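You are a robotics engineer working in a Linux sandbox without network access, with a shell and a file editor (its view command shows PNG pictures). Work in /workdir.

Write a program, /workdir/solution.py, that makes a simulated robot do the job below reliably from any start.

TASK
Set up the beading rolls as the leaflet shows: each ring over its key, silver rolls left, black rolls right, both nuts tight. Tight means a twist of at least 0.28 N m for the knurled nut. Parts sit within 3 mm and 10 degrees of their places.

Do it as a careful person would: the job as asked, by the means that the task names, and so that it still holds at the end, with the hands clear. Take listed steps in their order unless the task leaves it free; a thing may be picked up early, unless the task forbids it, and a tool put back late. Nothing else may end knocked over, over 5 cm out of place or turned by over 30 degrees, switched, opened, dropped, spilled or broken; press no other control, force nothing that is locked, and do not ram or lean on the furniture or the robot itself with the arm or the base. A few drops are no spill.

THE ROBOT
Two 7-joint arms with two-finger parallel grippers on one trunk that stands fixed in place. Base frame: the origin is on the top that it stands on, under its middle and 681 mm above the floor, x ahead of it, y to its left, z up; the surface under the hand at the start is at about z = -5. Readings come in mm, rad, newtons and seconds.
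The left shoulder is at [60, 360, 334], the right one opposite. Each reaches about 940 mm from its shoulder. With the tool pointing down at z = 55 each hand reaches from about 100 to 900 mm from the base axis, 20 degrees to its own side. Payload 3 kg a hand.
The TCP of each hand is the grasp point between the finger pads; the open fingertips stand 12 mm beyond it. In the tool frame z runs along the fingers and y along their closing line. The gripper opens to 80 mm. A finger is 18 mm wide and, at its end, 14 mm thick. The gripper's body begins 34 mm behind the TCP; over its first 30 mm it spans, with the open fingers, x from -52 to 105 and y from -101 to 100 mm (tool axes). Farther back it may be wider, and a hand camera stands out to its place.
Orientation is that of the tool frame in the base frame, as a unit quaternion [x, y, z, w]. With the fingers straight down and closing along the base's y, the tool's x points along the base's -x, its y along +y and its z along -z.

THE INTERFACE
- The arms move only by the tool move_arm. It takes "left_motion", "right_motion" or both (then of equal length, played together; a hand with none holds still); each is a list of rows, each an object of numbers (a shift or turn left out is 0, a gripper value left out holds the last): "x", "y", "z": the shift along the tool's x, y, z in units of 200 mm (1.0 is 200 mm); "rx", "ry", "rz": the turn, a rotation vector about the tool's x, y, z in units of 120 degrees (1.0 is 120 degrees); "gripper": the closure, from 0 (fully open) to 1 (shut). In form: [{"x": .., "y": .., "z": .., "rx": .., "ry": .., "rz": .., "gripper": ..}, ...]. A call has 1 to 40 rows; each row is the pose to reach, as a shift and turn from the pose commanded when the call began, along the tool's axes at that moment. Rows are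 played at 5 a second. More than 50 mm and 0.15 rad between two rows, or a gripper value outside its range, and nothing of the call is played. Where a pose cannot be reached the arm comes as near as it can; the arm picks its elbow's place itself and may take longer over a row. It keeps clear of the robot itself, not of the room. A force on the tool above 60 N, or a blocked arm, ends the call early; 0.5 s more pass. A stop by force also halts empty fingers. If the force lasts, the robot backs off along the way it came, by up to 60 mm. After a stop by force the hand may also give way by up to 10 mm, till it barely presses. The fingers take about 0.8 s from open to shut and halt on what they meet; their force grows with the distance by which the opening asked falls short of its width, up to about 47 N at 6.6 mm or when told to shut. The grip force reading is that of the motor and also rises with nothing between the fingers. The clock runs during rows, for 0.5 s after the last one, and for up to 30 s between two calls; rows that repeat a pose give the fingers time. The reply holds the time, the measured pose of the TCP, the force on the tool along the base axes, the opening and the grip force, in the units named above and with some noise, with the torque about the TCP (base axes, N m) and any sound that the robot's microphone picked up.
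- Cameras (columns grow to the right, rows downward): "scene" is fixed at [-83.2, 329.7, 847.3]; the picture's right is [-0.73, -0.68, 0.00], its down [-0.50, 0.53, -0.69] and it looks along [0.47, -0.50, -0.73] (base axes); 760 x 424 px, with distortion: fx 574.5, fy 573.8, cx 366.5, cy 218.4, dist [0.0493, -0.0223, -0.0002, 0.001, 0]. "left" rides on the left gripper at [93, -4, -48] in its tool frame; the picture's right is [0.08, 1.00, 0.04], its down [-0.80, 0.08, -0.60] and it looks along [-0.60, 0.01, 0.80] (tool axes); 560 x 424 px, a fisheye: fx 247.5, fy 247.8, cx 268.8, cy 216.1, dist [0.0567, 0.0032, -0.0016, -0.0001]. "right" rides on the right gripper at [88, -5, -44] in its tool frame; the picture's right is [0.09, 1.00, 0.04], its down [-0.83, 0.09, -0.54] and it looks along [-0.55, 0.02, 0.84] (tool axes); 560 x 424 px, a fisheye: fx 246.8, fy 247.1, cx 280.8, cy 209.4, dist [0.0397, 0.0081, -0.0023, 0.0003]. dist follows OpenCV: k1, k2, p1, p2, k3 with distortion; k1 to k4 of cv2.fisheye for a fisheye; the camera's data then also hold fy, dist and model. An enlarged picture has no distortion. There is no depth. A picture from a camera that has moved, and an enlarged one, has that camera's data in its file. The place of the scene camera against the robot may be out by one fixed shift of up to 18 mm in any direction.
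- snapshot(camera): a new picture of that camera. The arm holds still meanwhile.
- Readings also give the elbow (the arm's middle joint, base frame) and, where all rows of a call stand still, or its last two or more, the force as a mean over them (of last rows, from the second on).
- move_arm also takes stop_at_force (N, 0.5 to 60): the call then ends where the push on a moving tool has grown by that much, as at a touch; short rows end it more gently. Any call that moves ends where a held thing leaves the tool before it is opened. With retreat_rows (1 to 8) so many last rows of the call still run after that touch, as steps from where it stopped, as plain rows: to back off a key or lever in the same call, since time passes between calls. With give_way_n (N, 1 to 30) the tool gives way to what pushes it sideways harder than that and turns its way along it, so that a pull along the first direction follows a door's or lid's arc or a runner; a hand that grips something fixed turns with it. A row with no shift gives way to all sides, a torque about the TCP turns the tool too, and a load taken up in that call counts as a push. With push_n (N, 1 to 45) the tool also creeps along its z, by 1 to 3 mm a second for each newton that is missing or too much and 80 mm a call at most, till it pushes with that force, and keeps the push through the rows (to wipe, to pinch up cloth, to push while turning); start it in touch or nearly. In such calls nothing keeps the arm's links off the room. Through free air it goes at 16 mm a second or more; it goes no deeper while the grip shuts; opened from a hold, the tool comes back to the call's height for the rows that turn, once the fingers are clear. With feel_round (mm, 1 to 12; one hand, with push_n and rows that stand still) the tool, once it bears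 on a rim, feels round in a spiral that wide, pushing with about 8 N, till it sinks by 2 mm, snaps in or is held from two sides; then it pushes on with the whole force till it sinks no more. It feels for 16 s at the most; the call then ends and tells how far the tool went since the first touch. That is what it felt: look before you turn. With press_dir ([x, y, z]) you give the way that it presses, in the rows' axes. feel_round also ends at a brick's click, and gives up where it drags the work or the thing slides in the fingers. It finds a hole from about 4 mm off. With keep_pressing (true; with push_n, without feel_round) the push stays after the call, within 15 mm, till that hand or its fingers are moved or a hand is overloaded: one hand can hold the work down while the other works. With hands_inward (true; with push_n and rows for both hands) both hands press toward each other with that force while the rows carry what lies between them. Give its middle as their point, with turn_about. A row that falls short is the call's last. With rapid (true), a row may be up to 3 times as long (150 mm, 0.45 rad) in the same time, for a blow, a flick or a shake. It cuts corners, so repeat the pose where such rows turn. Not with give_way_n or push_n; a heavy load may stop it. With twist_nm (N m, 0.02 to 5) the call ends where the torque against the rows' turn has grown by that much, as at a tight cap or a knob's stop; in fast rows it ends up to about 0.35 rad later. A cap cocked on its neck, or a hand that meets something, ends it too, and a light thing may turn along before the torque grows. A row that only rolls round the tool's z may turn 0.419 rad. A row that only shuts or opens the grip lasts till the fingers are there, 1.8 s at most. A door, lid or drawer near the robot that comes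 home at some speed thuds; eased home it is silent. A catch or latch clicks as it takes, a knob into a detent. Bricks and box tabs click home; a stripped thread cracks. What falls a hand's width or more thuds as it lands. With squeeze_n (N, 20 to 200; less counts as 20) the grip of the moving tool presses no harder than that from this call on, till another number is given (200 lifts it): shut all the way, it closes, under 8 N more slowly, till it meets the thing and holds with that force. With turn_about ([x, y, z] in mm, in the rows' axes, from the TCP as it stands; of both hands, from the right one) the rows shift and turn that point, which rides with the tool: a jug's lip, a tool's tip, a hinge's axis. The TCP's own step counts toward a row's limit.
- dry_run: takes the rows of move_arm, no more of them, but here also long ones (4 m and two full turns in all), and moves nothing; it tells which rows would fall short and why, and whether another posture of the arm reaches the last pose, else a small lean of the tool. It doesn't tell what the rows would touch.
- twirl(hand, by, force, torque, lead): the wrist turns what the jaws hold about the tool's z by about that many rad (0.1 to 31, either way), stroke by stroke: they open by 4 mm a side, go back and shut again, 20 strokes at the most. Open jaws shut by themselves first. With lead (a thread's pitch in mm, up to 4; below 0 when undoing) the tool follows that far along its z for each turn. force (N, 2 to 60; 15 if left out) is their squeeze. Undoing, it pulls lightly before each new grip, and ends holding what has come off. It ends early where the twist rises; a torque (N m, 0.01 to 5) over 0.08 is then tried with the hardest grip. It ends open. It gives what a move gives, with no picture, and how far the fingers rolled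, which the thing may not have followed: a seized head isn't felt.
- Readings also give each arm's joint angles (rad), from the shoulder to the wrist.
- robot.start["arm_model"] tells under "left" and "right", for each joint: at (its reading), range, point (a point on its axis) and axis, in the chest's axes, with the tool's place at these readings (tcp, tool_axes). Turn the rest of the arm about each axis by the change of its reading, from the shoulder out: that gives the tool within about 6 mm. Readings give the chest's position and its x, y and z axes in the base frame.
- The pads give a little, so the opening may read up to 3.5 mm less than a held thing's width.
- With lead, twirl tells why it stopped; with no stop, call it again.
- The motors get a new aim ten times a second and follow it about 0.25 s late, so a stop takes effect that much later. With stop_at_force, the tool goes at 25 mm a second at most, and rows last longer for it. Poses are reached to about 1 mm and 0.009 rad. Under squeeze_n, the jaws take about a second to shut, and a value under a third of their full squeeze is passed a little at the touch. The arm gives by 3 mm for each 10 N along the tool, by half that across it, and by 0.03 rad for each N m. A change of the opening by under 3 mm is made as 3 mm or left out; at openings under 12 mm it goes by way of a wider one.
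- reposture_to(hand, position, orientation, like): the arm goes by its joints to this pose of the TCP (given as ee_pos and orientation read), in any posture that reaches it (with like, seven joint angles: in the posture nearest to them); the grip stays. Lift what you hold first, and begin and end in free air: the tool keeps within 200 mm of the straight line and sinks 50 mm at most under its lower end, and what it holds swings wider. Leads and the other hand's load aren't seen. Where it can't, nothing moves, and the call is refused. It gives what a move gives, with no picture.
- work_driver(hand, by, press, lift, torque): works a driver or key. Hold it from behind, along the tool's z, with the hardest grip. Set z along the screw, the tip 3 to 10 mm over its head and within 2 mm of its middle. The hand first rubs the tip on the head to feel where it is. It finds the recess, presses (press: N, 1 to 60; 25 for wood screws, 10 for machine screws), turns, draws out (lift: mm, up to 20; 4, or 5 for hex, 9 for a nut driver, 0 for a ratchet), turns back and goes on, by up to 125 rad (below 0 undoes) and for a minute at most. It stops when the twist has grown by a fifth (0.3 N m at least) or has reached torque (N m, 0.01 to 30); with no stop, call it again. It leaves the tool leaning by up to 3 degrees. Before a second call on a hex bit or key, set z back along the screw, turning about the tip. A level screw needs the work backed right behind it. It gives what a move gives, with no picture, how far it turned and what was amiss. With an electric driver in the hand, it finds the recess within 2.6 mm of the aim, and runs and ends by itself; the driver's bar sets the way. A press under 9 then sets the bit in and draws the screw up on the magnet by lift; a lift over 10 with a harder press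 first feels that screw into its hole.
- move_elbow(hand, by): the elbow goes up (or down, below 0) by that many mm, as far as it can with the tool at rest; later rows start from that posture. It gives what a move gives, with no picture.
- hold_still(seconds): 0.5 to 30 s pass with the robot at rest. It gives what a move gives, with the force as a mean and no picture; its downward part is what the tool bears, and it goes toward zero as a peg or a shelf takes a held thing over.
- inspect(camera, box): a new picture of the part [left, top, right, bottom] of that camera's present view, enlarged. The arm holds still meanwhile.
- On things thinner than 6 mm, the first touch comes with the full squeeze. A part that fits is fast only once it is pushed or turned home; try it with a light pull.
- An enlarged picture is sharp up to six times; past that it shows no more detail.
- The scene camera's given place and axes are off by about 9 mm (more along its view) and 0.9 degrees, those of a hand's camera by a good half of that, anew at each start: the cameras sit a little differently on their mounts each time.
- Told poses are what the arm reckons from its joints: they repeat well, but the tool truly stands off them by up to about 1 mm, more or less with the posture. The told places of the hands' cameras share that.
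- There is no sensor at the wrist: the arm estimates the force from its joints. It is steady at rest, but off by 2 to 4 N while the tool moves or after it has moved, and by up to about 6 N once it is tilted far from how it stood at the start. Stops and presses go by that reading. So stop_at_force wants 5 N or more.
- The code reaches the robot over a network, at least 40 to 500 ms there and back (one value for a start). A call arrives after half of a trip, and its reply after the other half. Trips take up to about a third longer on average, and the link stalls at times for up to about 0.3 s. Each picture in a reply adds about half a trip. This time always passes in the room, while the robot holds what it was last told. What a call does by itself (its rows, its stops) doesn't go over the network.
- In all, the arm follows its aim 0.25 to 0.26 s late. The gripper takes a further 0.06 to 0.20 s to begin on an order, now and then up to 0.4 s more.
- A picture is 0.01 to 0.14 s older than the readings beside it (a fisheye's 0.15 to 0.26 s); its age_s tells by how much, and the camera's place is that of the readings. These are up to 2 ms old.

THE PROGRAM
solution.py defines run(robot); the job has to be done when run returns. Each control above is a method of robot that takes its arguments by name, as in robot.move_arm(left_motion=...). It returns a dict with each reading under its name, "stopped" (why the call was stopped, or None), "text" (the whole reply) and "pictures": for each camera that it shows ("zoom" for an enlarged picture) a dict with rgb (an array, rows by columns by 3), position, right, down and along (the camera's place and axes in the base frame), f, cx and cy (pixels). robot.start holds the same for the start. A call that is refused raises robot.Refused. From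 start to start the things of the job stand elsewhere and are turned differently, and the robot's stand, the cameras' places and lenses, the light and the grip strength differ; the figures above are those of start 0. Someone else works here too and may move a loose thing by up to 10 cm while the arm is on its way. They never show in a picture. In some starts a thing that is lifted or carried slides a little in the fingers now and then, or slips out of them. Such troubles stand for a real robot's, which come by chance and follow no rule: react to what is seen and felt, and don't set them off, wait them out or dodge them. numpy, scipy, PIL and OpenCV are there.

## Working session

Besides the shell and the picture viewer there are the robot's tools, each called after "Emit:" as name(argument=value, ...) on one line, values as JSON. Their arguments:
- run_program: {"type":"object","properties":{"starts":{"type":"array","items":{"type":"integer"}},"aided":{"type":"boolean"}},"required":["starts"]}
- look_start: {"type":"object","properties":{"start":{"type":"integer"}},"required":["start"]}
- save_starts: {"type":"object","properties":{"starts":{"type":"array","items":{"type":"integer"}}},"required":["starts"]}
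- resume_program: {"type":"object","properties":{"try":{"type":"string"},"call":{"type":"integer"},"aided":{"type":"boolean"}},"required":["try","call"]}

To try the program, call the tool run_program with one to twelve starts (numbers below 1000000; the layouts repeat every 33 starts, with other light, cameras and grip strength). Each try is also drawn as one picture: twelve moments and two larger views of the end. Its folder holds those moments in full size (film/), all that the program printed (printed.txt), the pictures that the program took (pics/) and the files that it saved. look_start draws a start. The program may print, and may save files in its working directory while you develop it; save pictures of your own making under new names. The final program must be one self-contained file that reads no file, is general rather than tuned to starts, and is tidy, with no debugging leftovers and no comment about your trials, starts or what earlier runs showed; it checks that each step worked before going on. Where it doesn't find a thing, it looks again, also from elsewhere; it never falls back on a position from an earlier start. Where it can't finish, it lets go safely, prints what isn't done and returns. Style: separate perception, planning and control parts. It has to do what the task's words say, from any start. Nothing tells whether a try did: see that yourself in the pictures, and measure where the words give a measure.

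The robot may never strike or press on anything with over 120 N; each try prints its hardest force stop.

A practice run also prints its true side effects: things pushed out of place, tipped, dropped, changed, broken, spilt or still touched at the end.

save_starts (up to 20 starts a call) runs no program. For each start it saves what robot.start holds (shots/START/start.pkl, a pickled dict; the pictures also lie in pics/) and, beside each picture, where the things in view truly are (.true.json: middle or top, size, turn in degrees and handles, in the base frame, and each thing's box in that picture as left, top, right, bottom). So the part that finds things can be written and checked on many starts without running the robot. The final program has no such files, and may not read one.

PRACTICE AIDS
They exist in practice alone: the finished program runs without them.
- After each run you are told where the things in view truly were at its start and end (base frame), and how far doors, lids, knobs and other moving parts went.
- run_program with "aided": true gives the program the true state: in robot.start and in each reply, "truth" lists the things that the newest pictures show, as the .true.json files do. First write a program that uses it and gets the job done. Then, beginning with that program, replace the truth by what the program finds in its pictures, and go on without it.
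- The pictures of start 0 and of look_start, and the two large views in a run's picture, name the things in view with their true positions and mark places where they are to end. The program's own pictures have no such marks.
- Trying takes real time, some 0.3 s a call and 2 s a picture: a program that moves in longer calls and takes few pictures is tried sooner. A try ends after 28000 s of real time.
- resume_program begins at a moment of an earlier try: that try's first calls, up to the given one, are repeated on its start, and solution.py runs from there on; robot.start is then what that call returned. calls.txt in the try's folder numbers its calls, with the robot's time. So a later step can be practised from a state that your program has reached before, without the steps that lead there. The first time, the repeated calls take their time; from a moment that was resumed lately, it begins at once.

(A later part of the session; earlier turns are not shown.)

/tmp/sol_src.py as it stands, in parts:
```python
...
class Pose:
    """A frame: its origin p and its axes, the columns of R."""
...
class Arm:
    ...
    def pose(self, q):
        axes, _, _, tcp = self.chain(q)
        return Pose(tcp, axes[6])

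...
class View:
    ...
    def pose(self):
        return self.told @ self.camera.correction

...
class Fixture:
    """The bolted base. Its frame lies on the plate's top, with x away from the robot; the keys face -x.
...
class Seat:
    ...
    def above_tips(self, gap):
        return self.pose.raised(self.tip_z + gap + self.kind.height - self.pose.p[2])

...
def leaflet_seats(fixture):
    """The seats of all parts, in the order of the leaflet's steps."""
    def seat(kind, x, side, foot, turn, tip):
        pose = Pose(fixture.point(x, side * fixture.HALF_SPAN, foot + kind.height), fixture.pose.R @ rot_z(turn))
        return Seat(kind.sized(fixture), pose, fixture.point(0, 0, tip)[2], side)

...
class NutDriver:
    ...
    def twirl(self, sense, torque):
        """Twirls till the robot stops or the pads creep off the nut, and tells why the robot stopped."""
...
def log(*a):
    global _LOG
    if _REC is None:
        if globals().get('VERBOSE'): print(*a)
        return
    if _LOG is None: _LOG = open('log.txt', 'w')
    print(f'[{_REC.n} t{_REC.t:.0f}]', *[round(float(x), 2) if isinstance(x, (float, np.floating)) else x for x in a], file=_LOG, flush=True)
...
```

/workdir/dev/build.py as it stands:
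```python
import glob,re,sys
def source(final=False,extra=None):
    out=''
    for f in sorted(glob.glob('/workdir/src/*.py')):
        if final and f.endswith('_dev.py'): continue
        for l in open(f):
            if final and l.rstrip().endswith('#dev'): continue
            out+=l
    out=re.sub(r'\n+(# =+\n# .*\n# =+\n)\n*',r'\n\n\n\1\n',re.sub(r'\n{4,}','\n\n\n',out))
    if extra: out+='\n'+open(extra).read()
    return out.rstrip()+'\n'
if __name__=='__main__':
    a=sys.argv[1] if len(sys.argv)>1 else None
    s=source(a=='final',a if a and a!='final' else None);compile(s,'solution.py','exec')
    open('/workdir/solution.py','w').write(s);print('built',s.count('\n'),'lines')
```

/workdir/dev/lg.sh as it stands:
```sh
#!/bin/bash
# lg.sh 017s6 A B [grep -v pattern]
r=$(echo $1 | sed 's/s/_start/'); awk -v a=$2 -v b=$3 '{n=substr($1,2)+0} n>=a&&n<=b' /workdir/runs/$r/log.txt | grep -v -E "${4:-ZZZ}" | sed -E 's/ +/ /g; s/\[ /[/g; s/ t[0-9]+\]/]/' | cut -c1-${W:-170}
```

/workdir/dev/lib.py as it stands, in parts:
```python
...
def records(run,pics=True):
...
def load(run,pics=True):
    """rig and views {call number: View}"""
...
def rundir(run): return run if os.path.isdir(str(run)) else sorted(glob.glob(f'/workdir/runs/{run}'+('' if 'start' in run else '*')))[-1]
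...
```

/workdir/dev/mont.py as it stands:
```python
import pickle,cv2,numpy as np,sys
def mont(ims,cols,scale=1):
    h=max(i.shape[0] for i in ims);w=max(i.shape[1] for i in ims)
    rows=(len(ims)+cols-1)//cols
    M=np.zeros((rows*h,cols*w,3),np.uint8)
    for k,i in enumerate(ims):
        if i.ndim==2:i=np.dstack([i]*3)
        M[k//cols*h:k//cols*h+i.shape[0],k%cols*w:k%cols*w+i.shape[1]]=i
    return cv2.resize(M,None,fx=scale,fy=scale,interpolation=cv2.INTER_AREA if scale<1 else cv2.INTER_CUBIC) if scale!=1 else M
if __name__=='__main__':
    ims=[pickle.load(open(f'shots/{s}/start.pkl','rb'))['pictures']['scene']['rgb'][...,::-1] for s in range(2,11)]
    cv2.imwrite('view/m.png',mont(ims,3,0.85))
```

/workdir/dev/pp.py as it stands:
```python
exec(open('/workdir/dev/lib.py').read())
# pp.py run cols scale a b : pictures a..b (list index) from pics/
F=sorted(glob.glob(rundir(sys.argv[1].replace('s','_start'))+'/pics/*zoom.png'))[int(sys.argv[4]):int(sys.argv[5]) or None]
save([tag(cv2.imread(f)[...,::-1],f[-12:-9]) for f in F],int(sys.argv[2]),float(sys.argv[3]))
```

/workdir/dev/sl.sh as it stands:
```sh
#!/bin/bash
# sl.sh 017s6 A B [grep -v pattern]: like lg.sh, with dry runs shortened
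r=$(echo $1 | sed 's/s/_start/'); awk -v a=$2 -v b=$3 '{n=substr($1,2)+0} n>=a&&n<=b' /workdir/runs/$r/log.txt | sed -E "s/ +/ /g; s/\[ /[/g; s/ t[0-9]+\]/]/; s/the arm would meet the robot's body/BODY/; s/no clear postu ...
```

Emit:
resume_program(try="042_start171", call=415)

```text
start 171: the program ran to its end; ended at 1118 s after 59 calls; force stops 0; side effects: none; picture: runs/044_start171/film.png
truly, at the start (base frame, mm): long spacer middle [364.0, -557.0, 8.0], turned -142.0 degrees; triple ridged roll middle [317.0, -287.0, 8.0], turned -9.0 degrees; short spacer middle [393.0, 70.0, 3.0], turned 71.0 degrees; twin ridged roll middle [412.0, -315.0, 10.0], turned 39.0 degrees; brass bush middle [429.0, -497.0, 3.0], turned 27.0 degrees; long spacer middle [205.0, 183.0, 8.0], turned 55.0 degrees; triple grooved roll middle [560.0, 144.0, 8.0], turned 151.0 degrees; short spacer middle [205.0, -86.0, 3.0], turned 62.0 degrees; twin grooved roll middle [218.0, -477.0, 10.0], turned 49.0 degrees; brass bush middle [466.0, 164.0, 3.0], turned 7.0 degrees; steady bridge middle [108.0, -218.0, 3.0], turned -94.0 degrees; rim guide middle [200.0, 293.0, 10.0], turned -5.0 degrees; knurled nut middle [120.0, -38.0, 4.0], turned -13.0 degrees; knurled nut middle [395.0, -428.0, 4.0], turned 0.0 degrees; leaflet middle [622.0, -132.0, 130.0], turned -89.0 degrees; deionised water jug middle [568.0, -621.0, 138.0], turned 23.0 degrees
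truly, at the end (base frame, mm): long spacer middle [333.0, -153.0, 30.0], turned -91.0 degrees; triple ridged roll middle [333.0, -73.0, 57.0], turned -90.0 degrees; short spacer middle [333.0, -72.0, 78.0], turned -90.0 degrees; twin ridged roll middle [332.0, -72.0, 101.0], turned -90.0 degrees; brass bush middle [333.0, -153.0, 125.0], turned -90.0 degrees; long spacer middle [333.0, -72.0, 30.0], turned -91.0 degrees; triple grooved roll middle [332.0, -153.0, 57.0], turned -89.0 degrees; short spacer middle [333.0, -153.0, 78.0], turned -89.0 degrees; twin grooved roll middle [332.0, -153.0, 101.0], turned -89.0 degrees; brass bush middle [332.0, -73.0, 125.0], turned -90.0 degrees; steady bridge middle [333.0, -113.0, 141.0], turned 90.0 degrees; rim guide middle [270.0, -113.0, 32.0], turned 90.0 degrees; knurled nut middle [333.0, -153.0, 158.0], turned 123.0 degrees; knurled nut middle [333.0, -72.0, 158.0], turned -155.0 degrees
The rim guide needs another try: something stands where it was to be set down.
The rim guide needs another try: it does not come to stand upright.
The roll set is assembled.
```

```bash
cd /workdir; W=150 dev/sl.sh 044s171 0 60 "dry_run|way|hop|approach"; python3 dev/build.py final; python3 dev/unused.py; cp solution.py dev/final_b.py
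```

```text
[0] === SEAT rim guide cpu 1.44
[8] measure rim guide [-0.37 0.22 -0.72] dz -0.72 dyaw 0.08 q 0.81
[10] grasp -0.02
[14] move_arm  row 13 (right hand): the force on the tool changed by as much as was asked'}
[14] NOTE early touch [-0.6 0.8 22.2] [2.1 -0.9 -1. ]
[15] move_arm  row 8 (right hand): the force on the tool changed by as much as was asked'}
[15] set down [0.2 0.4 19.4] 0.0 0.0 29.0 [1.5 -1.2 -0.7]
[16] TROUBLE Trouble('something stands where it was to be set down')
[19] move_arm  row 15 (right hand): the force on the tool changed by as much as was asked'}
[19] NOTE early touch [0.2 1. 18.6] [1.1 2.2 0.8]
[20] move_arm  row 10 (right hand): the force on the tool changed by as much as was asked'}
[20] set down [1.8 1.4 14.6] 0.0 0.0 29.0 [-0.8 1.5 -2. ]
[22] TROUBLE Lost('it does not come to stand upright')
[29] stock rim guide [546.82 305.21 25.2 ] 30.06 0.84 (0.85, 1.2, 1.25, 1, 1.0) True
[38] measure rim guide [0.43 -0.97 -0.63] dz -0.63 dyaw 0.03 q 0.66
[40] grasp -0.02
[43] held [-0.13 0.52 0.47] [-0.32 0.22 0.08] q 0.83
[48] held [-0.1 -0.06 0.32] [0.42 0.03 0.1 ] q 0.85
[48] tip [-0.23 -0.26 0. ] 0.45
[50] slide [-0.3 -0.23 -0.12] [0.4 0.2 0.6]
[51] slide [0. -0.73 0.58] [-0.8 0.9 0.3]
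[55] SEATED rim guide [-0.79 -0.46 0.52] q 0.91
[58] real 105.39 cpu 7.01
built 3050 lines
unused [('run', 3042)]
undefined []
lines 3050 longest 130 over 120: 41
```

Emit:
run_program(starts=[208,209,210,211,212,213,214,215])

```text
start 208: the program ran to its end; ended at 1079 s after 402 calls; force stops 0; side effects: none; picture: runs/045_start208/film.png
truly, at the start (base frame, mm): long spacer middle [341.0, 48.0, 9.0], turned -157.0 degrees; triple ridged roll middle [447.0, -132.0, 9.0], turned -140.0 degrees; short spacer middle [215.0, -390.0, 4.0], turned -65.0 degrees; twin ridged roll middle [414.0, 14.0, 10.0], turned -102.0 degrees; brass bush middle [261.0, -24.0, 4.0], turned -104.0 degrees; long spacer middle [287.0, -451.0, 9.0], turned -26.0 degrees; triple grooved roll middle [376.0, 118.0, 9.0], turned 159.0 degrees; short spacer middle [397.0, -349.0, 4.0], turned -10.0 degrees; twin grooved roll middle [189.0, -169.0, 10.0], turned 79.0 degrees; brass bush middle [446.0, -306.0, 4.0], turned -174.0 degrees; steady bridge middle [371.0, -616.0, 4.0], turned -35.0 degrees; rim guide middle [310.0, 211.0, 10.0], turned -114.0 degrees; knurled nut middle [433.0, -402.0, 5.0], turned -36.0 degrees; knurled nut middle [181.0, 53.0, 5.0], turned 127.0 degrees; leaflet middle [612.0, -207.0, 128.0], turned -92.0 degrees
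truly, at the end (base frame, mm): long spacer middle [322.0, -155.0, 28.0], turned -91.0 degrees; triple ridged roll middle [322.0, -155.0, 51.0], turned -90.0 degrees; twin ridged roll middle [322.0, -155.0, 90.0], turned -91.0 degrees; brass bush middle [322.0, -156.0, 110.0], turned -90.0 degrees; long spacer middle [322.0, -220.0, 28.0], turned -90.0 degrees; triple grooved roll middle [321.0, -221.0, 51.0], turned -90.0 degrees; short spacer middle [322.0, -155.0, 70.0], turned -91.0 degrees; twin grooved roll middle [322.0, -221.0, 90.0], turned -90.0 degrees; brass bush middle [321.0, -220.0, 110.0], turned -90.0 degrees; steady bridge middle [322.0, -188.0, 124.0], turned 90.0 degrees; rim guide middle [271.0, -187.0, 30.0], turned 90.0 degrees; knurled nut middle [322.0, -155.0, 139.0], turned 48.0 degrees; knurled nut middle [322.0, -220.0, 139.0], turned -33.0 degrees
The left triple ridged roll needs another try: it does not stand as it seemed.
The roll set is assembled.

start 209: the program ran to its end; ended at 1134 s after 452 calls; force stops 0; side effects: none; picture: runs/045_start209/film.png
truly, at the start (base frame, mm): long spacer middle [275.0, -404.0, 9.0], turned 42.0 degrees; triple ridged roll middle [467.0, -14.0, 9.0], turned -112.0 degrees; short spacer middle [457.0, 313.0, 3.0], turned 134.0 degrees; twin ridged roll middle [257.0, 190.0, 11.0], turned 123.0 degrees; brass bush middle [634.0, -380.0, 3.0], turned -78.0 degrees; long spacer middle [225.0, -311.0, 9.0], turned -30.0 degrees; triple grooved roll middle [376.0, -307.0, 9.0], turned -146.0 degrees; short spacer middle [478.0, -318.0, 3.0], turned -6.0 degrees; twin grooved roll middle [303.0, 50.0, 11.0], turned -79.0 degrees; brass bush middle [444.0, -389.0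, 3.0], turned 65.0 degrees; steady bridge middle [336.0, -535.0, 3.0], turned -43.0 degrees; rim guide middle [537.0, -192.0, 11.0], turned -78.0 degrees; knurled nut middle [508.0, 130.0, 4.0], turned 159.0 degrees; knurled nut middle [541.0, -441.0, 4.0], turned 73.0 degrees; leaflet middle [706.0, -31.0, 141.0], turned -88.0 degrees
truly, at the end (base frame, mm): long spacer middle [393.0, -211.0, 33.0], turned -85.0 degrees; triple ridged roll middle [387.0, -138.0, 61.0], turned -85.0 degrees; short spacer middle [387.0, -138.0, 83.0], turned -87.0 degrees; twin ridged roll middle [387.0, -138.0, 108.0], turned -86.0 degrees; brass bush middle [386.0, -138.0, 133.0], turned -85.0 degrees; long spacer middle [387.0, -138.0, 33.0], turned -86.0 degrees; triple grooved roll middle [393.0, -211.0, 61.0], turned -84.0 degrees; short spacer middle [393.0, -211.0, 83.0], turned -85.0 degrees; twin grooved roll middle [393.0, -211.0, 108.0], turned -86.0 degrees; brass bush middle [393.0, -211.0, 133.0], turned -85.0 degrees; steady bridge middle [390.0, -174.0, 150.0], turned 95.0 degrees; rim guide middle [334.0, -179.0, 35.0], turned 95.0 degrees; knurled nut middle [393.0, -211.0, 169.0], turned -119.0 degrees; knurled nut middle [387.0, -138.0, 168.0], turned -128.0 degrees
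The right short spacer needs another try: the fingers did not get it.
The roll set is assembled.

start 210: the program ran to its end; ended at 1061 s after 433 calls; force stops 0; side effects: none; picture: runs/045_start210/film.png
truly, at the start (base frame, mm): long spacer middle [322.0, 48.0, 5.0], turned -15.0 degrees; triple ridged roll middle [543.0, -394.0, 5.0], turned -158.0 degrees; short spacer middle [448.0, -318.0, 0.0], turned -149.0 degrees; twin ridged roll middle [452.0, -53.0, 7.0], turned -135.0 degrees; brass bush middle [462.0, -129.0, 0.0], turned -128.0 degrees; long spacer middle [155.0, 204.0, 5.0], turned -68.0 degrees; triple grooved roll middle [551.0, 185.0, 5.0], turned 104.0 degrees; short spacer middle [131.0, -214.0, 0.0], turned -137.0 degrees; twin grooved roll middle [426.0, -207.0, 7.0], turned 101.0 degrees; brass bush middle [252.0, -312.0, 0.0], turned -176.0 degrees; steady bridge middle [384.0, -458.0, 0.0], turned 50.0 degrees; rim guide middle [439.0, 266.0, 7.0], turned -109.0 degrees; knurled nut middle [552.0, 276.0, 1.0], turned 6.0 degrees; knurled nut middle [428.0, 108.0, 1.0], turned -117.0 degrees; leaflet middle [621.0, -81.0, 119.0], turned -89.0 degrees; spray bottle middle [576.0, -602.0, 131.0], turned 37.0 degrees
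truly, at the end (base frame, mm): long spacer middle [331.0, -123.0, 29.0], turned -90.0 degrees; triple ridged roll middle [330.0, -49.0, 57.0], turned -87.0 degrees; short spacer middle [330.0, -50.0, 80.0], turned -87.0 degrees; twin ridged roll middle [330.0, -50.0, 105.0], turned -90.0 degrees; brass bush middle [331.0, -124.0, 130.0], turned -89.0 degrees; long spacer middle [330.0, -49.0, 29.0], turned -85.0 degrees; triple grooved roll middle [331.0, -123.0, 57.0], turned -90.0 degrees; short spacer middle [331.0, -123.0, 80.0], turned -89.0 degrees; twin grooved roll middle [331.0, -123.0, 105.0], turned -90.0 degrees; brass bush middle [330.0, -50.0, 130.0], turned -90.0 degrees; steady bridge middle [332.0, -87.0, 147.0], turned 91.0 degrees; rim guide middle [274.0, -87.0, 31.0], turned -89.0 degrees; knurled nut middle [331.0, -49.0, 166.0], turned 92.0 degrees; knurled nut middle [332.0, -123.0, 166.0], turned -132.0 degrees
The left long spacer needs another try: the fingers did not get it.
The roll set is assembled.

start 211: the program ran to its end; ended at 1280 s after 477 calls; force stops 0; side effects: none; picture: runs/045_start211/film.png
truly, at the start (base frame, mm): long spacer middle [342.0, 153.0, 6.0], turned 140.0 degrees; triple ridged roll middle [203.0, 163.0, 6.0], turned -6.0 degrees; twin ridged roll middle [301.0, -299.0, 9.0], turned -82.0 degrees; brass bush middle [104.0, 206.0, 1.0], turned 94.0 degrees; long spacer middle [303.0, -116.0, 6.0], turned 105.0 degrees; triple grooved roll middle [421.0, 288.0, 6.0], turned -156.0 degrees; short spacer middle [347.0, 48.0, 1.0], turned 46.0 degrees; twin grooved roll middle [87.0, -208.0, 9.0], turned 26.0 degrees; brass bush middle [366.0, -219.0, 1.0], turned 77.0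 degrees; steady bridge middle [304.0, -521.0, 1.0], turned -60.0 degrees; rim guide middle [251.0, 376.0, 9.0], turned -100.0 degrees; knurled nut middle [308.0, 258.0, 2.0], turned 15.0 degrees; knurled nut middle [219.0, -231.0, 2.0], turned 111.0 degrees; leaflet middle [533.0, -63.0, 135.0], turned -97.0 degrees; plastic cup middle [498.0, -398.0, 45.0], turned -103.0 degrees; cup lid middle [383.0, 460.0, 5.0], turned 28.0 degrees
truly, at the end (base frame, mm): long spacer middle [232.0, -8.0, 32.0], turned -98.0 degrees; triple ridged roll middle [232.0, -7.0, 61.0], turned -94.0 degrees; short spacer middle [225.0, -86.0, 86.0], turned -94.0 degrees; twin ridged roll middle [231.0, -8.0, 112.0], turned -97.0 degrees; brass bush middle [232.0, -8.0, 138.0], turned -96.0 degrees; long spacer middle [224.0, -86.0, 32.0], turned -97.0 degrees; triple grooved roll middle [225.0, -86.0, 61.0], turned -98.0 degrees; short spacer middle [232.0, -8.0, 86.0], turned -96.0 degrees; twin grooved roll middle [224.0, -86.0, 112.0], turned -95.0 degrees; brass bush middle [225.0, -86.0, 138.0], turned -95.0 degrees; steady bridge middle [228.0, -46.0, 157.0], turned 84.0 degrees; rim guide middle [168.0, -42.0, 34.0], turned 85.0 degrees; knurled nut middle [232.0, -8.0, 176.0], turned 59.0 degrees; knurled nut middle [225.0, -86.0, 176.0], turned -172.0 degrees
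The steady bridge needs another try: no arm gets there.
The roll set is assembled.

start 212: the program ran to its end; ended at 1260 s after 655 calls; force stops 0; side effects: br nut0 on the floor; picture: runs/045_start212/film.png
truly, at the start (base frame, mm): long spacer middle [351.0, -227.0, 11.0], turned -155.0 degrees; triple ridged roll middle [211.0, -244.0, 11.0], turned 66.0 degrees; short spacer middle [451.0, 293.0, 5.0], turned -94.0 degrees; twin ridged roll middle [225.0, 82.0, 13.0], turned 113.0 degrees; brass bush middle [125.0, 60.0, 5.0], turned 91.0 degrees; long spacer middle [434.0, 73.0, 11.0], turned -9.0 degrees; triple grooved roll middle [481.0, -69.0, 11.0], turned 144.0 degrees; short spacer middle [469.0, -339.0, 5.0], turned 70.0 degrees; twin grooved roll middle [102.0, -101.0, 13.0], turned 135.0 degrees; brass bush middle [430.0, -186.0, 5.0], turned 176.0 degrees; steady bridge middle [549.0, -455.0, 5.0], turned 111.0 degrees; rim guide middle [157.0, 189.0, 13.0], turned -98.0 degrees; knurled nut middle [319.0, 267.0, 6.0], turned -157.0 degrees; knurled nut middle [457.0, 190.0, 6.0], turned 114.0 degrees; leaflet middle [667.0, -77.0, 135.0], turned -86.0 degrees; cup lid middle [446.0, 474.0, 9.0], turned 109.0 degrees
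truly, at the end (base frame, mm): long spacer middle [350.0, -80.0, 35.0], turned -85.0 degrees; triple ridged roll middle [344.0, -2.0, 64.0], turned -85.0 degrees; short spacer middle [350.0, -80.0, 88.0], turned -88.0 degrees; twin ridged roll middle [344.0, -2.0, 113.0], turned -84.0 degrees; brass bush middle [350.0, -80.0, 139.0], turned -85.0 degrees; long spacer middle [344.0, -2.0, 35.0], turned -86.0 degrees; triple grooved roll middle [350.0, -80.0, 64.0], turned -86.0 degrees; short spacer middle [344.0, -2.0, 88.0], turned -84.0 degrees; twin grooved roll middle [350.0, -80.0, 113.0], turned -85.0 degrees; brass bush middle [344.0, -2.0, 139.0], turned -86.0 degrees; steady bridge middle [346.0, -41.0, 156.0], turned -86.0 degrees; rim guide middle [157.0, 189.0, 13.0], turned -98.0 degrees; knurled nut middle [357.0, 4666.0, -756.0], turned -98.0 degrees; knurled nut middle [344.0, -2.0, 175.0], turned 39.0 degrees
The left triple ridged roll needs another try: it does not stand as it seemed.
The right knurled nut needs another try: it fell from its seat.
Not done: right knurled nut, rim guide - it is not to be seen on the bench

start 213: the program ran to its end; ended at 1608 s after 678 calls; force stops 0; side effects: none; picture: runs/045_start213/film.png
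truly, at the start (base frame, mm): long spacer middle [134.0, -58.0, 13.0], turned 59.0 degrees; triple ridged roll middle [363.0, -472.0, 13.0], turned -81.0 degrees; short spacer middle [298.0, -400.0, 8.0], turned 171.0 degrees; twin ridged roll middle [188.0, -261.0, 15.0], turned 144.0 degrees; brass bush middle [470.0, -183.0, 8.0], turned 53.0 degrees; long spacer middle [418.0, -447.0, 13.0], turned -77.0 degrees; triple grooved roll middle [456.0, -57.0, 13.0], turned 153.0 degrees; short spacer middle [98.0, 199.0, 8.0], turned 58.0 degrees; twin grooved roll middle [418.0, 138.0, 15.0], turned -112.0 degrees; brass bush middle [351.0, 238.0, 8.0], turned -16.0 degrees; steady bridge middle [478.0, -520.0, 8.0], turned -120.0 degrees; rim guide middle [230.0, 159.0, 15.0], turned -135.0 degrees; knurled nut middle [351.0, 82.0, 9.0], turned 142.0 degrees; knurled nut middle [284.0, -20.0, 9.0], turned -116.0 degrees; leaflet middle [609.0, -112.0, 140.0], turned -85.0 degrees; plastic cup middle [429.0, -307.0, 53.0], turned 144.0 degrees
truly, at the end (base frame, mm): long spacer middle [330.0, -173.0, 35.0], turned -86.0 degrees; triple ridged roll middle [323.0, -101.0, 61.0], turned -81.0 degrees; short spacer middle [323.0, -101.0, 82.0], turned -84.0 degrees; twin ridged roll middle [323.0, -102.0, 105.0], turned -85.0 degrees; brass bush middle [329.0, -173.0, 128.0], turned -84.0 degrees; long spacer middle [323.0, -102.0, 35.0], turned -83.0 degrees; triple grooved roll middle [330.0, -173.0, 61.0], turned -84.0 degrees; twin grooved roll middle [330.0, -174.0, 105.0], turned -84.0 degrees; brass bush middle [324.0, -102.0, 128.0], turned -83.0 degrees; steady bridge middle [327.0, -137.0, 144.0], turned -85.0 degrees; rim guide middle [271.0,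 -142.0, 37.0], turned -85.0 degrees; knurled nut middle [323.0, -102.0, 161.0], turned 180.0 degrees; knurled nut middle [330.0, -174.0, 161.0], turned -30.0 degrees
The right triple grooved roll needs another try: it does not stand as it seemed.
The right triple grooved roll needs another try: the part slipped out of the fingers.
The right triple grooved roll needs another try: the part slipped out of the fingers.
The left short spacer needs another try: the part slipped out of the fingers.
The left short spacer needs another try: the part slipped out of the fingers.
The left short spacer needs another try: it does not come to stand upright.
The left brass bush needs another try: it does not stand as it seemed.
The right knurled nut needs another try: the part slipped out of the fingers.
The roll set is assembled.

start 214: the program ran to its end; ended at 1337 s after 428 calls; force stops 0; side effects: none; picture: runs/045_start214/film.png
truly, at the start (base frame, mm): long spacer middle [191.0, 216.0, 10.0], turned -172.0 degrees; triple ridged roll middle [299.0, 200.0, 10.0], turned 26.0 degrees; short spacer middle [328.0, -401.0, 5.0], turned 9.0 degrees; twin ridged roll middle [314.0, -98.0, 12.0], turned 167.0 degrees; brass bush middle [361.0, -296.0, 5.0], turned -101.0 degrees; long spacer middle [185.0, -108.0, 10.0], turned -16.0 degrees; triple grooved roll middle [463.0, -273.0, 10.0], turned -151.0 degrees; short spacer middle [396.0, 421.0, 5.0], turned 165.0 degrees; twin grooved roll middle [402.0, 122.0, 12.0], turned -53.0 degrees; brass bush middle [111.0, 5.0, 5.0], turned 69.0 degrees; steady bridge middle [282.0, -235.0, 5.0], turned -86.0 degrees; rim guide middle [388.0, 251.0, 12.0], turned 69.0 degrees; knurled nut middle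 [395.0, 36.0, 6.0], turned -26.0 degrees; knurled nut middle [90.0, -132.0, 6.0], turned 57.0 degrees; leaflet middle [554.0, 37.0, 117.0], turned -89.0 degrees
truly, at the end (base frame, mm): long spacer middle [289.0, 68.0, 33.0], turned -88.0 degrees; triple ridged roll middle [289.0, 68.0, 59.0], turned -88.0 degrees; short spacer middle [289.0, 68.0, 80.0], turned -88.0 degrees; twin ridged roll middle [289.0, 68.0, 103.0], turned -88.0 degrees; brass bush middle [288.0, 68.0, 126.0], turned -89.0 degrees; triple grooved roll middle [290.0, -5.0, 59.0], turned -89.0 degrees; short spacer middle [290.0, -5.0, 80.0], turned -89.0 degrees; twin grooved roll middle [290.0, -5.0, 103.0], turned -89.0 degrees; brass bush middle [290.0, -5.0, 126.0], turned -89.0 degrees; steady bridge middle [290.0, 31.0, 142.0], turned -89.0 degrees; rim guide middle [233.0, 30.0, 35.0], turned -89.0 degrees; knurled nut middle [289.0, 68.0, 159.0], turned -176.0 degrees; knurled nut middle [291.0, -5.0, 159.0], turned 5.0 degrees
The right triple grooved roll needs another try: it does not stand as it seemed.
The left brass bush needs another try: it does not stand as it seemed.
The roll set is assembled.

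start 215: the program ran to its end; ended at 1150 s after 461 calls; force stops 0; side effects: none; picture: runs/045_start215/film.png
truly, at the start (base frame, mm): long spacer middle [291.0, -170.0, 5.0], turned 125.0 degrees; triple ridged roll middle [393.0, -12.0, 5.0], turned 67.0 degrees; short spacer middle [202.0, -85.0, 0.0], turned -135.0 degrees; twin ridged roll middle [413.0, 357.0, 7.0], turned -165.0 degrees; brass bush middle [341.0, 233.0, 0.0], turned 95.0 degrees; long spacer middle [376.0, -131.0, 5.0], turned 96.0 degrees; triple grooved roll middle [227.0, 300.0, 5.0], turned -51.0 degrees; short spacer middle [212.0, 63.0, 0.0], turned -114.0 degrees; twin grooved roll middle [41.0, -134.0, 7.0], turned 38.0 degrees; brass bush middle [184.0, -241.0, 0.0], turned 110.0 degrees; steady bridge middle [482.0, -371.0, 0.0], turned -151.0 degrees; rim guide middle [515.0, 314.0, 7.0], turned -63.0 degrees; knurled nut middle [308.0, 182.0, 1.0], turned -129.0 degrees; knurled nut middle [207.0, 133.0, 1.0], turned 139.0 degrees; leaflet middle [588.0, -42.0, 124.0], turned -93.0 degrees; cup lid middle [502.0, 499.0, 5.0], turned 96.0 degrees
truly, at the end (base frame, mm): long spacer middle [309.0, 56.0, 26.0], turned -95.0 degrees; triple ridged roll middle [308.0, 56.0, 51.0], turned -96.0 degrees; twin ridged roll middle [308.0, 56.0, 92.0], turned -94.0 degrees; brass bush middle [308.0, 56.0, 114.0], turned -93.0 degrees; long spacer middle [303.0, -17.0, 26.0], turned -94.0 degrees; triple grooved roll middle [303.0, -17.0, 51.0], turned -96.0 degrees; short spacer middle [303.0, -17.0, 70.0], turned -93.0 degrees; twin grooved roll middle [304.0, -17.0, 92.0], turned -94.0 degrees; brass bush middle [304.0, -17.0, 114.0], turned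 -93.0 degrees; steady bridge middle [307.0, 20.0, 130.0], turned -94.0 degrees; rim guide middle [250.0, 23.0, 28.0], turned 86.0 degrees; knurled nut middle [304.0, -17.0, 146.0], turned -163.0 degrees; knurled nut middle [309.0, 56.0, 146.0], turned -54.0 degrees
The left long spacer needs another try: it is not where it was seen.
The right brass bush needs another try: the fingers did not get it.
The roll set is assembled.
```

```bash
cd /workdir; r=runs/045_start212; n=$(grep -n twirl $r/calls.txt | head -1 | cut -d: -f1); sed -n "$((n-6)),$((n+50))p" $r/calls.txt | awk '{printf "%s:%s:%s ", $1,$2,substr($4,1,4)}'; echo; k=$(head -$n $r/calls.txt | grep -c inspect); echo $k; python3 dev/pp.py 045s212 3 0.75 $((k-1)) $((k+5))
```

```text
363:635.0:move 364:636.1:hold 365:636.2:insp 366:638.0:move 367:640.0:move 368:643.7:move 369:713.5:twir 370:781.5:twir 371:835.2:twir 372:836.4:move 373:838.0:move 374:839.4:move 375:842.4:move 376:843.6:move 377:845.0:move 378:846.1:hold 379:846.2:insp 380:847.5:dry_ 381:849.7:move 382:853.9:repo 383:854.0:dry_ 384:860.1:move 385:861.3:move 386:862.4:hold 387:862.5:insp 388:866.9:move 389:868.1:move 390:869.7:move 391:870.2:dry_ 392:874.4:move 393:875.5:hold 394:875.6:insp 395:877.1:move 396:879.3:move 397:896.5:move 398:925.5:twir 399:926.9:move 400:928.5:move 401:930.1:move 402:931.6:move 403:933.2:move 404:934.2:move 405:936.8:move 406:938.2:move 407:939.6:move 408:940.8:move 409:941.6:move 410:941.9:dry_ 411:943.3:move 412:944.4:hold 413:944.5:insp 414:945.2:dry_ 415:946.8:move 416:948.9:repo 417:949.1:dry_ 418:952.7:move 419:953.9:hold 
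61
```

View /workdir/view/m.png

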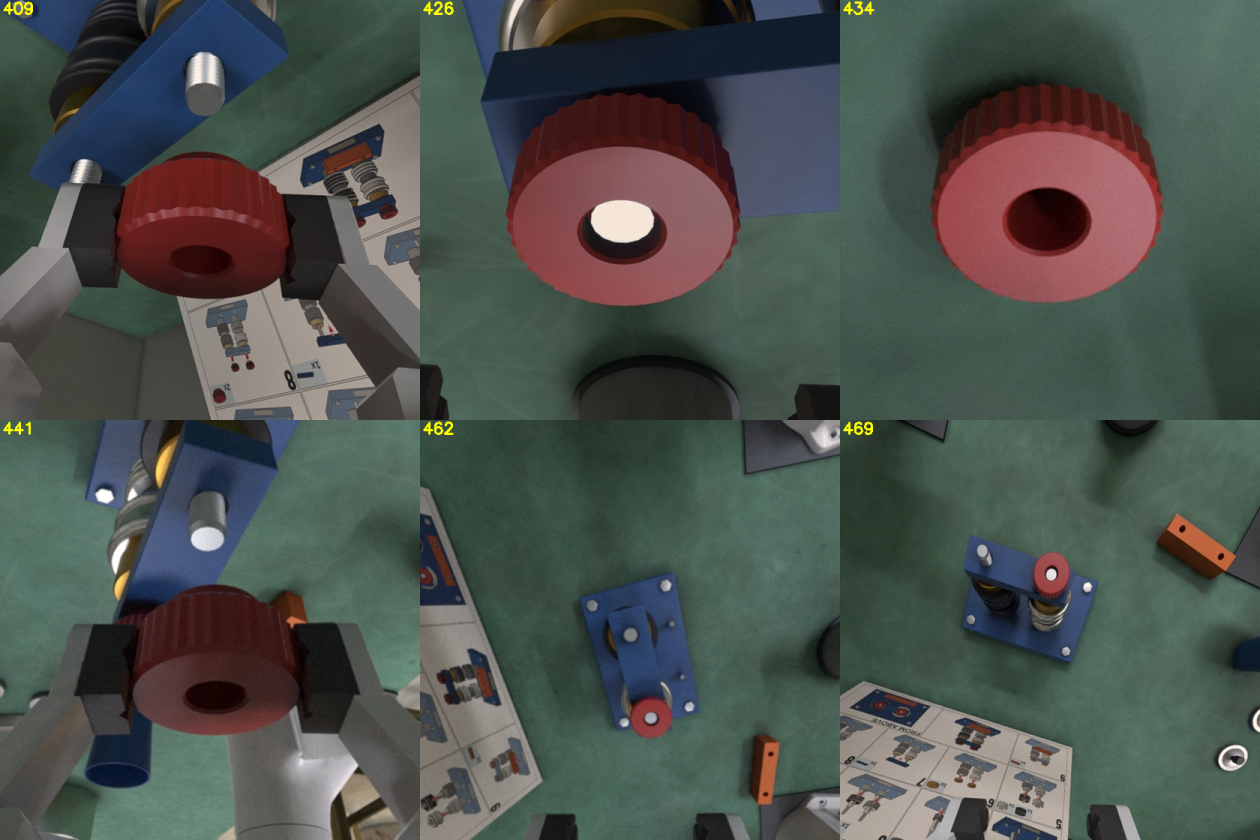

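```bash
cd /workdir; cat > dev/ns.py <<'E'
exec(open('/workdir/dev/lib.py').read())
import re
rows=[]
for run in sys.argv[1:]:
    if not os.path.exists(run+'/log.txt'): continue
    L=open(run+'/log.txt').read();N={int(m[1]):np.array(m[2].split(),float) for m in re.finditer(r'\[(\d+) t\d+\] nut on tip \[(.*?)\]',L)}
    if not N: continue
    p,R,s,k,C=pickle.load(open(run+'/cal.pkl','rb'));seat=leaflet_seats(Fixture(Pose(p,R),s,k))[-2];top=seat.above_tips(0).p[2]-seat.pose.p[2];rec={}
    for n,name,kw,r in records(run,False):
        if any(0<=m-n<=2 for m in N): r.pop('pictures',0);rec[n]=(kw,r)
    for n,d in N.items():
        kw,r=rec[n];h='left' if 'left_motion' in kw else 'right';r1=rec[n-1][1];mv=np.array(r[h+'_ee_pos'])-r1[h+'_ee_pos']
        tip=re.search(r'\[%d t\d+\] tip (.*)'%(n-3),L)
        rows.append((d[2]-top,f"{run[5:]} k{k:.2f} depth {d[2]-top:.1f} at stop {d[2]-mv[2]-top:.1f} xy {np.hypot(*d[:2]):.1f} t {r1['t']-rec[n-2][1]['t']:.1f} {r['t']-r1['t']:.1f} {(r['stopped'] or '-').split('): ')[-1][:14]} q{tip and tip[1].split()[-1]}"))
rows.sort();print(len(rows),np.percentile([r[0] for r in rows],[0,10,50,90,100]).round(1))
for r in rows[:3]+rows[len(rows)//2:len(rows)//2+3]+rows[-12:]: print(r[1])
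print('odd');[print(r[1]) for r in rows if 'it sank' not in r[1] or float(r[1].split()[11])>5.5 or float(r[1].split()[6])>-1.5]
E
python3 dev/ns.py runs/03[0568]_* runs/04[012]_*; sed -n '/def tip_shift/,$p' src/28_closeup.py
```

```text
95 [-9.3 -6.  -3.9 -2.4 -1.4]
036_start31 k1.04 depth -9.3 at stop -2.0 xy 0.6 t 2.5 17.9 - q0.9
040_start106 k1.02 depth -7.7 at stop -6.5 xy 0.9 t 2.7 17.0 - q0.89
036_start31 k1.04 depth -7.4 at stop -7.3 xy 0.7 t 3.2 17.4 - q0.55
035_start33 k0.91 depth -3.9 at stop -3.9 xy 0.8 t 2.4 3.9 it sank and be q0.92
041_start112 k1.15 depth -3.9 at stop -3.9 xy 0.7 t 2.5 4.5 it sank and be q0.97
040_start111 k1.09 depth -3.8 at stop -3.8 xy 0.5 t 2.7 4.1 it sank and be q0.95
035_start22 k0.93 depth -2.4 at stop -2.4 xy 0.2 t 2.6 5.2 it sank and be q0.88
040_start108 k1.05 depth -2.4 at stop -2.4 xy 0.0 t 2.4 17.5 - q0.62
040_start103 k1.04 depth -2.3 at stop -2.2 xy 0.2 t 2.2 17.3 - q0.62
041_start122 k0.89 depth -2.3 at stop -2.2 xy 0.3 t 2.0 4.7 it sank and be q0.79
042_start197 k0.96 depth -2.2 at stop -2.1 xy 0.6 t 2.2 3.7 it sank and be q0.89
035_start26 k1.00 depth -2.1 at stop -2.1 xy 0.5 t 2.1 5.0 it sank and be q0.56
038_start119 k0.88 depth -2.1 at stop -1.9 xy 0.2 t 2.2 8.0 it sank and be q0.84
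042_start191 k1.00 depth -2.0 at stop -1.7 xy 0.5 t 2.2 5.6 it sank and be q0.77
042_start197 k0.96 depth -2.0 at stop -1.9 xy 0.4 t 2.2 5.4 it sank and be q0.93
035_start26 k1.00 depth -1.9 at stop -1.9 xy 0.5 t 2.0 3.9 it sank and be q0.97
036_start65 k0.96 depth -1.9 at stop -1.8 xy 0.7 t 1.8 17.3 - q0.92
042_start191 k1.00 depth -1.4 at stop -1.4 xy 0.2 t 2.1 5.2 it sank and be q0.97
odd
036_start31 k1.04 depth -9.3 at stop -2.0 xy 0.6 t 2.5 17.9 - q0.9
040_start106 k1.02 depth -7.7 at stop -6.5 xy 0.9 t 2.7 17.0 - q0.89
036_start31 k1.04 depth -7.4 at stop -7.3 xy 0.7 t 3.2 17.4 - q0.55
038_start100 k1.14 depth -7.4 at stop -6.0 xy 0.2 t 2.9 17.1 - q0.79
036_start30 k1.03 depth -6.4 at stop -1.1 xy 0.4 t 2.1 5.4 it sank and be q0.75
035_start25 k1.09 depth -6.2 at stop -6.0 xy 0.8 t 2.8 17.3 - q0.97
041_start124 k1.09 depth -5.7 at stop -5.8 xy 0.4 t 2.8 11.6 it sank and be q0.59
038_start118 k1.03 depth -5.7 at stop -5.6 xy 0.2 t 3.0 5.9 it sank and be q0.91
042_start166 k1.14 depth -5.6 at stop -5.5 xy 0.6 t 3.2 16.9 it sank and be q0.97
036_start30 k1.03 depth -5.5 at stop -6.0 xy 0.2 t 2.7 17.2 - q0.74
040_start104 k1.01 depth -5.1 at stop -5.0 xy 0.3 t 2.6 5.8 it sank and be q0.57
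038_start102 k1.00 depth -4.8 at stop -1.5 xy 1.4 t 2.3 5.8 it sank and be q0.97
041_start110 k1.09 depth -4.6 at stop -4.3 xy 0.4 t 2.5 17.1 it sank and be q0.94
035_start21 k0.93 depth -4.1 at stop -3.9 xy 0.5 t 2.7 17.0 - q0.73
035_start33 k0.91 depth -4.1 at stop -0.5 xy 0.7 t 2.4 5.8 it sank and be q0.7
041_start110 k1.09 depth -4.1 at stop -1.2 xy 0.8 t 2.3 3.7 it sank and be q0.77
040_start111 k1.09 depth -4.0 at stop -3.7 xy 0.5 t 2.9 7.1 it sank and be q0.96
030_start49 k1.01 depth -3.8 at stop -3.8 xy 0.6 t 2.9 6.1 it sank and be q0.97
035_start21 k0.93 depth -3.8 at stop -0.9 xy 0.8 t 2.2 4.8 it sank and be q0.97
041_start120 k0.93 depth -3.7 at stop -3.7 xy 0.8 t 2.8 15.5 it sank and be q0.8
040_start147 k1.01 depth -3.5 at stop -2.0 xy 0.1 t 2.2 17.3 - q0.62
038_start113 k1.12 depth -3.5 at stop -3.2 xy 0.6 t 2.6 17.4 - q0.94
038_start127 k0.89 depth -3.3 at stop -3.3 xy 0.8 t 2.6 5.6 it sank and be q0.97
041_start115 k1.01 depth -3.2 at stop -3.1 xy 0.7 t 2.0 6.6 it sank and be q0.84
036_start65 k0.96 depth -3.0 at stop -0.8 xy 0.3 t 2.0 4.2 it sank and be q0.94
030_start23 k0.88 depth -3.0 at stop -2.9 xy 0.1 t 2.2 10.0 it sank and be q0.85
036_start43 k0.89 depth -2.9 at stop -2.9 xy 0.1 t 2.4 17.5 - q0.72
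041_start121 k0.93 depth -2.8 at stop -2.7 xy 1.1 t 2.3 15.9 it sank and be q0.66
040_start108 k1.05 depth -2.8 at stop -2.5 xy 0.3 t 2.4 17.3 - q0.96
036_start90 k1.04 depth -2.8 at stop -2.9 xy 0.7 t 2.3 17.2 - q0.09
038_start119 k0.88 depth -2.6 at stop -2.0 xy 0.9 t 2.2 17.3 - q0.8
040_start108 k1.05 depth -2.4 at stop -2.4 xy 0.0 t 2.4 17.5 - q0.62
040_start103 k1.04 depth -2.3 at stop -2.2 xy 0.2 t 2.2 17.3 - q0.62
038_start119 k0.88 depth -2.1 at stop -1.9 xy 0.2 t 2.2 8.0 it sank and be q0.84
042_start191 k1.00 depth -2.0 at stop -1.7 xy 0.5 t 2.2 5.6 it sank and be q0.77
036_start65 k0.96 depth -1.9 at stop -1.8 xy 0.7 t 1.8 17.3 - q0.92
042_start191 k1.00 depth -1.4 at stop -1.4 xy 0.2 t 2.1 5.2 it sank and be q0.97
    def tip_shift(self, centre, radius):
        """How far the flat tip of a shaft or pin shows beside where it was thought, if it shows clearly."""
        outline, pose = arc_outline(radius, 0, full_turn(40)), Pose(centre)
        pose = search_outline(outline, pose, self.medium, offsets(x=about(2.7, 0.3), y=about(2.7, 0.3)))
        pose, (borne,) = fit_pose(outline, pose, self.fine, np.array([1, 1, 0, 0, 0, 0]), self.reaches[1:])
        log('tip', pose.p - centre, np.nan_to_num(borne).mean()) #dev
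        shift, along_view = pose.p - centre, unit(self.sight_axes[:, 2] * [1, 1, 0])
        return (shift - 0.5 * along_view * (shift @ along_view)) * (np.nan_to_num(borne).mean() > 0.65)
```

```bash
cd /workdir; for r in runs/03[0568]_* runs/04[012]_*; do [ -f $r/log.txt ] && awk '/=== SEAT/{s=$0} s~/nut/ && /fell from|did not go home|take back|left its|neither/' $r/log.txt | sed "s|^|${r:5} |" | cut -c1-110; done; echo; for x in 036s31 036s65 040s103; do W=150 dev/sl.sh $x 300 700 | grep -A2 "nut on tip" | grep -v "^--" | cut -c1-130 | head -9; done; python3 - <<'E'
exec(open('/workdir/dev/lib.py').read())
for n,name,kw,r in records(rundir('040_start103'),False):
    if 'feel_round' in kw and not r['stopped']: print([l for l in r['text'].split('\n') if not l.startswith(('left_','right_','chest'))],{k:v for k,v in r.items() if 'touch' in k})
E
```

```text
030_start57 [540 t971] NOTE take back
042_start189 [538 t1017] NOTE take back

[351] nut on tip [-0.64 0.16 8.21] [1.8 -2.3 11.3] [2.69 0.9 -1.79 2.77 1.13 0.99 -0.4 ]
[352] twirl {'fingers rolled': 14.678, 'strokes': 6}
[352] twirl [0.42 -0.08 6.31] [-1.8 0. 1. ] 57.9
[397] nut on tip [-0.25 0.54 6.3 ] [15.9 1.7 -13.4] [0.04 -0.46 0.61 2.95 0.45 0.61 -0.74]
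[398] twirl {'fingers rolled': 18.675, 'strokes': 7}
[398] twirl [-0.15 -0.47 1.5 ] [-0.8 -1.8 1.9] 57.0
[440] nut on tip [0.3 -0.65 12.48] [1.4 5.9 7. ] [0.78 0.37 0.41 2.08 -0.2 0.73 -1.06]
[441] twirl {'fingers rolled': 18.5, 'strokes': 7}
[441] twirl [-0.36 0.3 9.48] [0.6 -0.6 -0.1] 53.7
[497] nut on tip [-0.27 0.01 11.37] [-1.1 -2.2 -0.2] [0.68 0.59 0.61 1.81 -0.43 0.87 -2.96]
[498] twirl {'fingers rolled': 16.232, 'strokes': 6}
[498] twirl [0.82 0.42 7.67] [1.1 -0.4 1.1] 51.7
[416] nut on tip [0.11 -0.31 12.9 ] [-1.5 1.2 2. ] [0.07 0.16 0.98 2.4 -0.22 0.65 -0.7 ]
[417] twirl {'fingers rolled': 18.85, 'strokes': 7}
[417] twirl [-0.34 0.42 8.1 ] [0.2 -1.7 -0.3] 54.0
[442] nut on tip [-0.17 -0.11 13.23] [-4.4 5.7 10.3] [0.5 0.31 0.62 2.17 -0.26 0.72 -0.23]
[443] twirl {'fingers rolled': 19.199, 'strokes': 7}
[443] twirl [0.18 -0.88 8.23] [-0.8 -0.1 -0.1] 55.0
['t: 1020.0', "left joints allow a turn about the tool's z of: [3.84, -2.443]", 'the left tool went since the first touch: [0.0, 0.1, 0.0]'] {'the left tool went since the first touch': [0.0, 0.1, 0.0]}
```

```bash
cd /workdir; cat > solution.py <<'E'
import numpy as np
def show(t,r,h):
    print(t,r.get('stopped'),r[h+'_ee_pos'],r[h+'_ft_force'],r[h+'_gripper_width'],r[h+'_joint angles'])
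def look(robot,h):
    r=robot.inspect(camera=h,box=[150,120,410,380])
    print([(t['name'],t['centre'],t.get('tilt')) for t in r.get('truth',[]) if 'nut' in t['name']])
def run(robot):
    r=robot.start;h='left' if r['left_ee_pos'][2]<400 else 'right'
    show('start '+h,r,h);print({k:v for k,v in r.items() if 'touch' in k});look(robot,h)
    r=robot.twirl(hand=h,by=31,lead=2.24,torque=.36);show('twirl',r,h);print(r.get('strokes'),r.get('heard'));look(robot,h)
E
```

```text
(no output)
```

Emit:
resume_program(try="045_start212", call=397, aided=true)

```text
start 212: the program ran to its end; ended at 925 s after 3 calls; force stops 0; side effects: none; picture: runs/046_start212/film.png
truly, at the start (base frame, mm): long spacer middle [351.0, -227.0, 11.0], turned -155.0 degrees; triple ridged roll middle [211.0, -244.0, 11.0], turned 66.0 degrees; short spacer middle [451.0, 293.0, 5.0], turned -94.0 degrees; twin ridged roll middle [225.0, 82.0, 13.0], turned 113.0 degrees; brass bush middle [125.0, 60.0, 5.0], turned 91.0 degrees; long spacer middle [434.0, 73.0, 11.0], turned -9.0 degrees; triple grooved roll middle [481.0, -69.0, 11.0], turned 144.0 degrees; short spacer middle [469.0, -339.0, 5.0], turned 70.0 degrees; twin grooved roll middle [102.0, -101.0, 13.0], turned 135.0 degrees; brass bush middle [430.0, -186.0, 5.0], turned 176.0 degrees; steady bridge middle [549.0, -455.0, 5.0], turned 111.0 degrees; rim guide middle [157.0, 189.0, 13.0], turned -98.0 degrees; knurled nut middle [319.0, 267.0, 6.0], turned -157.0 degrees; knurled nut middle [457.0, 190.0, 6.0], turned 114.0 degrees; leaflet middle [667.0, -77.0, 135.0], turned -86.0 degrees; cup lid middle [446.0, 474.0, 9.0], turned 109.0 degrees
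truly, at the end (base frame, mm): long spacer middle [350.0, -80.0, 35.0], turned -85.0 degrees; triple ridged roll middle [344.0, -2.0, 64.0], turned -85.0 degrees; short spacer middle [350.0, -80.0, 88.0], turned -88.0 degrees; twin ridged roll middle [344.0, -2.0, 113.0], turned -84.0 degrees; brass bush middle [350.0, -80.0, 139.0], turned -85.0 degrees; long spacer middle [344.0, -2.0, 35.0], turned -86.0 degrees; triple grooved roll middle [350.0, -80.0, 64.0], turned -86.0 degrees; short spacer middle [344.0, -2.0, 88.0], turned -84.0 degrees; twin grooved roll middle [350.0, -80.0, 113.0], turned -85.0 degrees; brass bush middle [344.0, -2.0, 139.0], turned -86.0 degrees; steady bridge middle [346.0, -41.0, 156.0], turned -86.0 degrees; rim guide middle [157.0, 189.0, 13.0], turned -98.0 degrees; knurled nut middle [281.0, -211.0, 16.0], turned 164.0 degrees; knurled nut middle [344.0, -2.0, 175.0], turned 39.0 degrees; leaflet middle [667.0, -77.0, 135.0], turned -86.0 degrees
start right None [350.2, -80.5, 196.3] [13.4, 7.6, -12.9] 38.4 [0.052, -0.264, 0.756, 2.684, 0.25, 0.677, -1.463]
{'the right tool went since the first touch': [-0.1, 0.1, -1.3]}
[('knurled nut', [350.0, -80.0, 189.0], 0), ('knurled nut', [344.0, -2.0, 175.0], 0)]
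twirl the grip shut on nothing [340.8, -85.9, 202.8] [1.1, 0.1, -0.6] 0.0 [0.099, -0.314, 0.721, 2.707, 0.274, 0.709, -0.948]
2 thud
[('knurled nut', [281.0, -211.0, 16.0], 90), ('knurled nut', [344.0, -2.0, 175.0], 0)]
```

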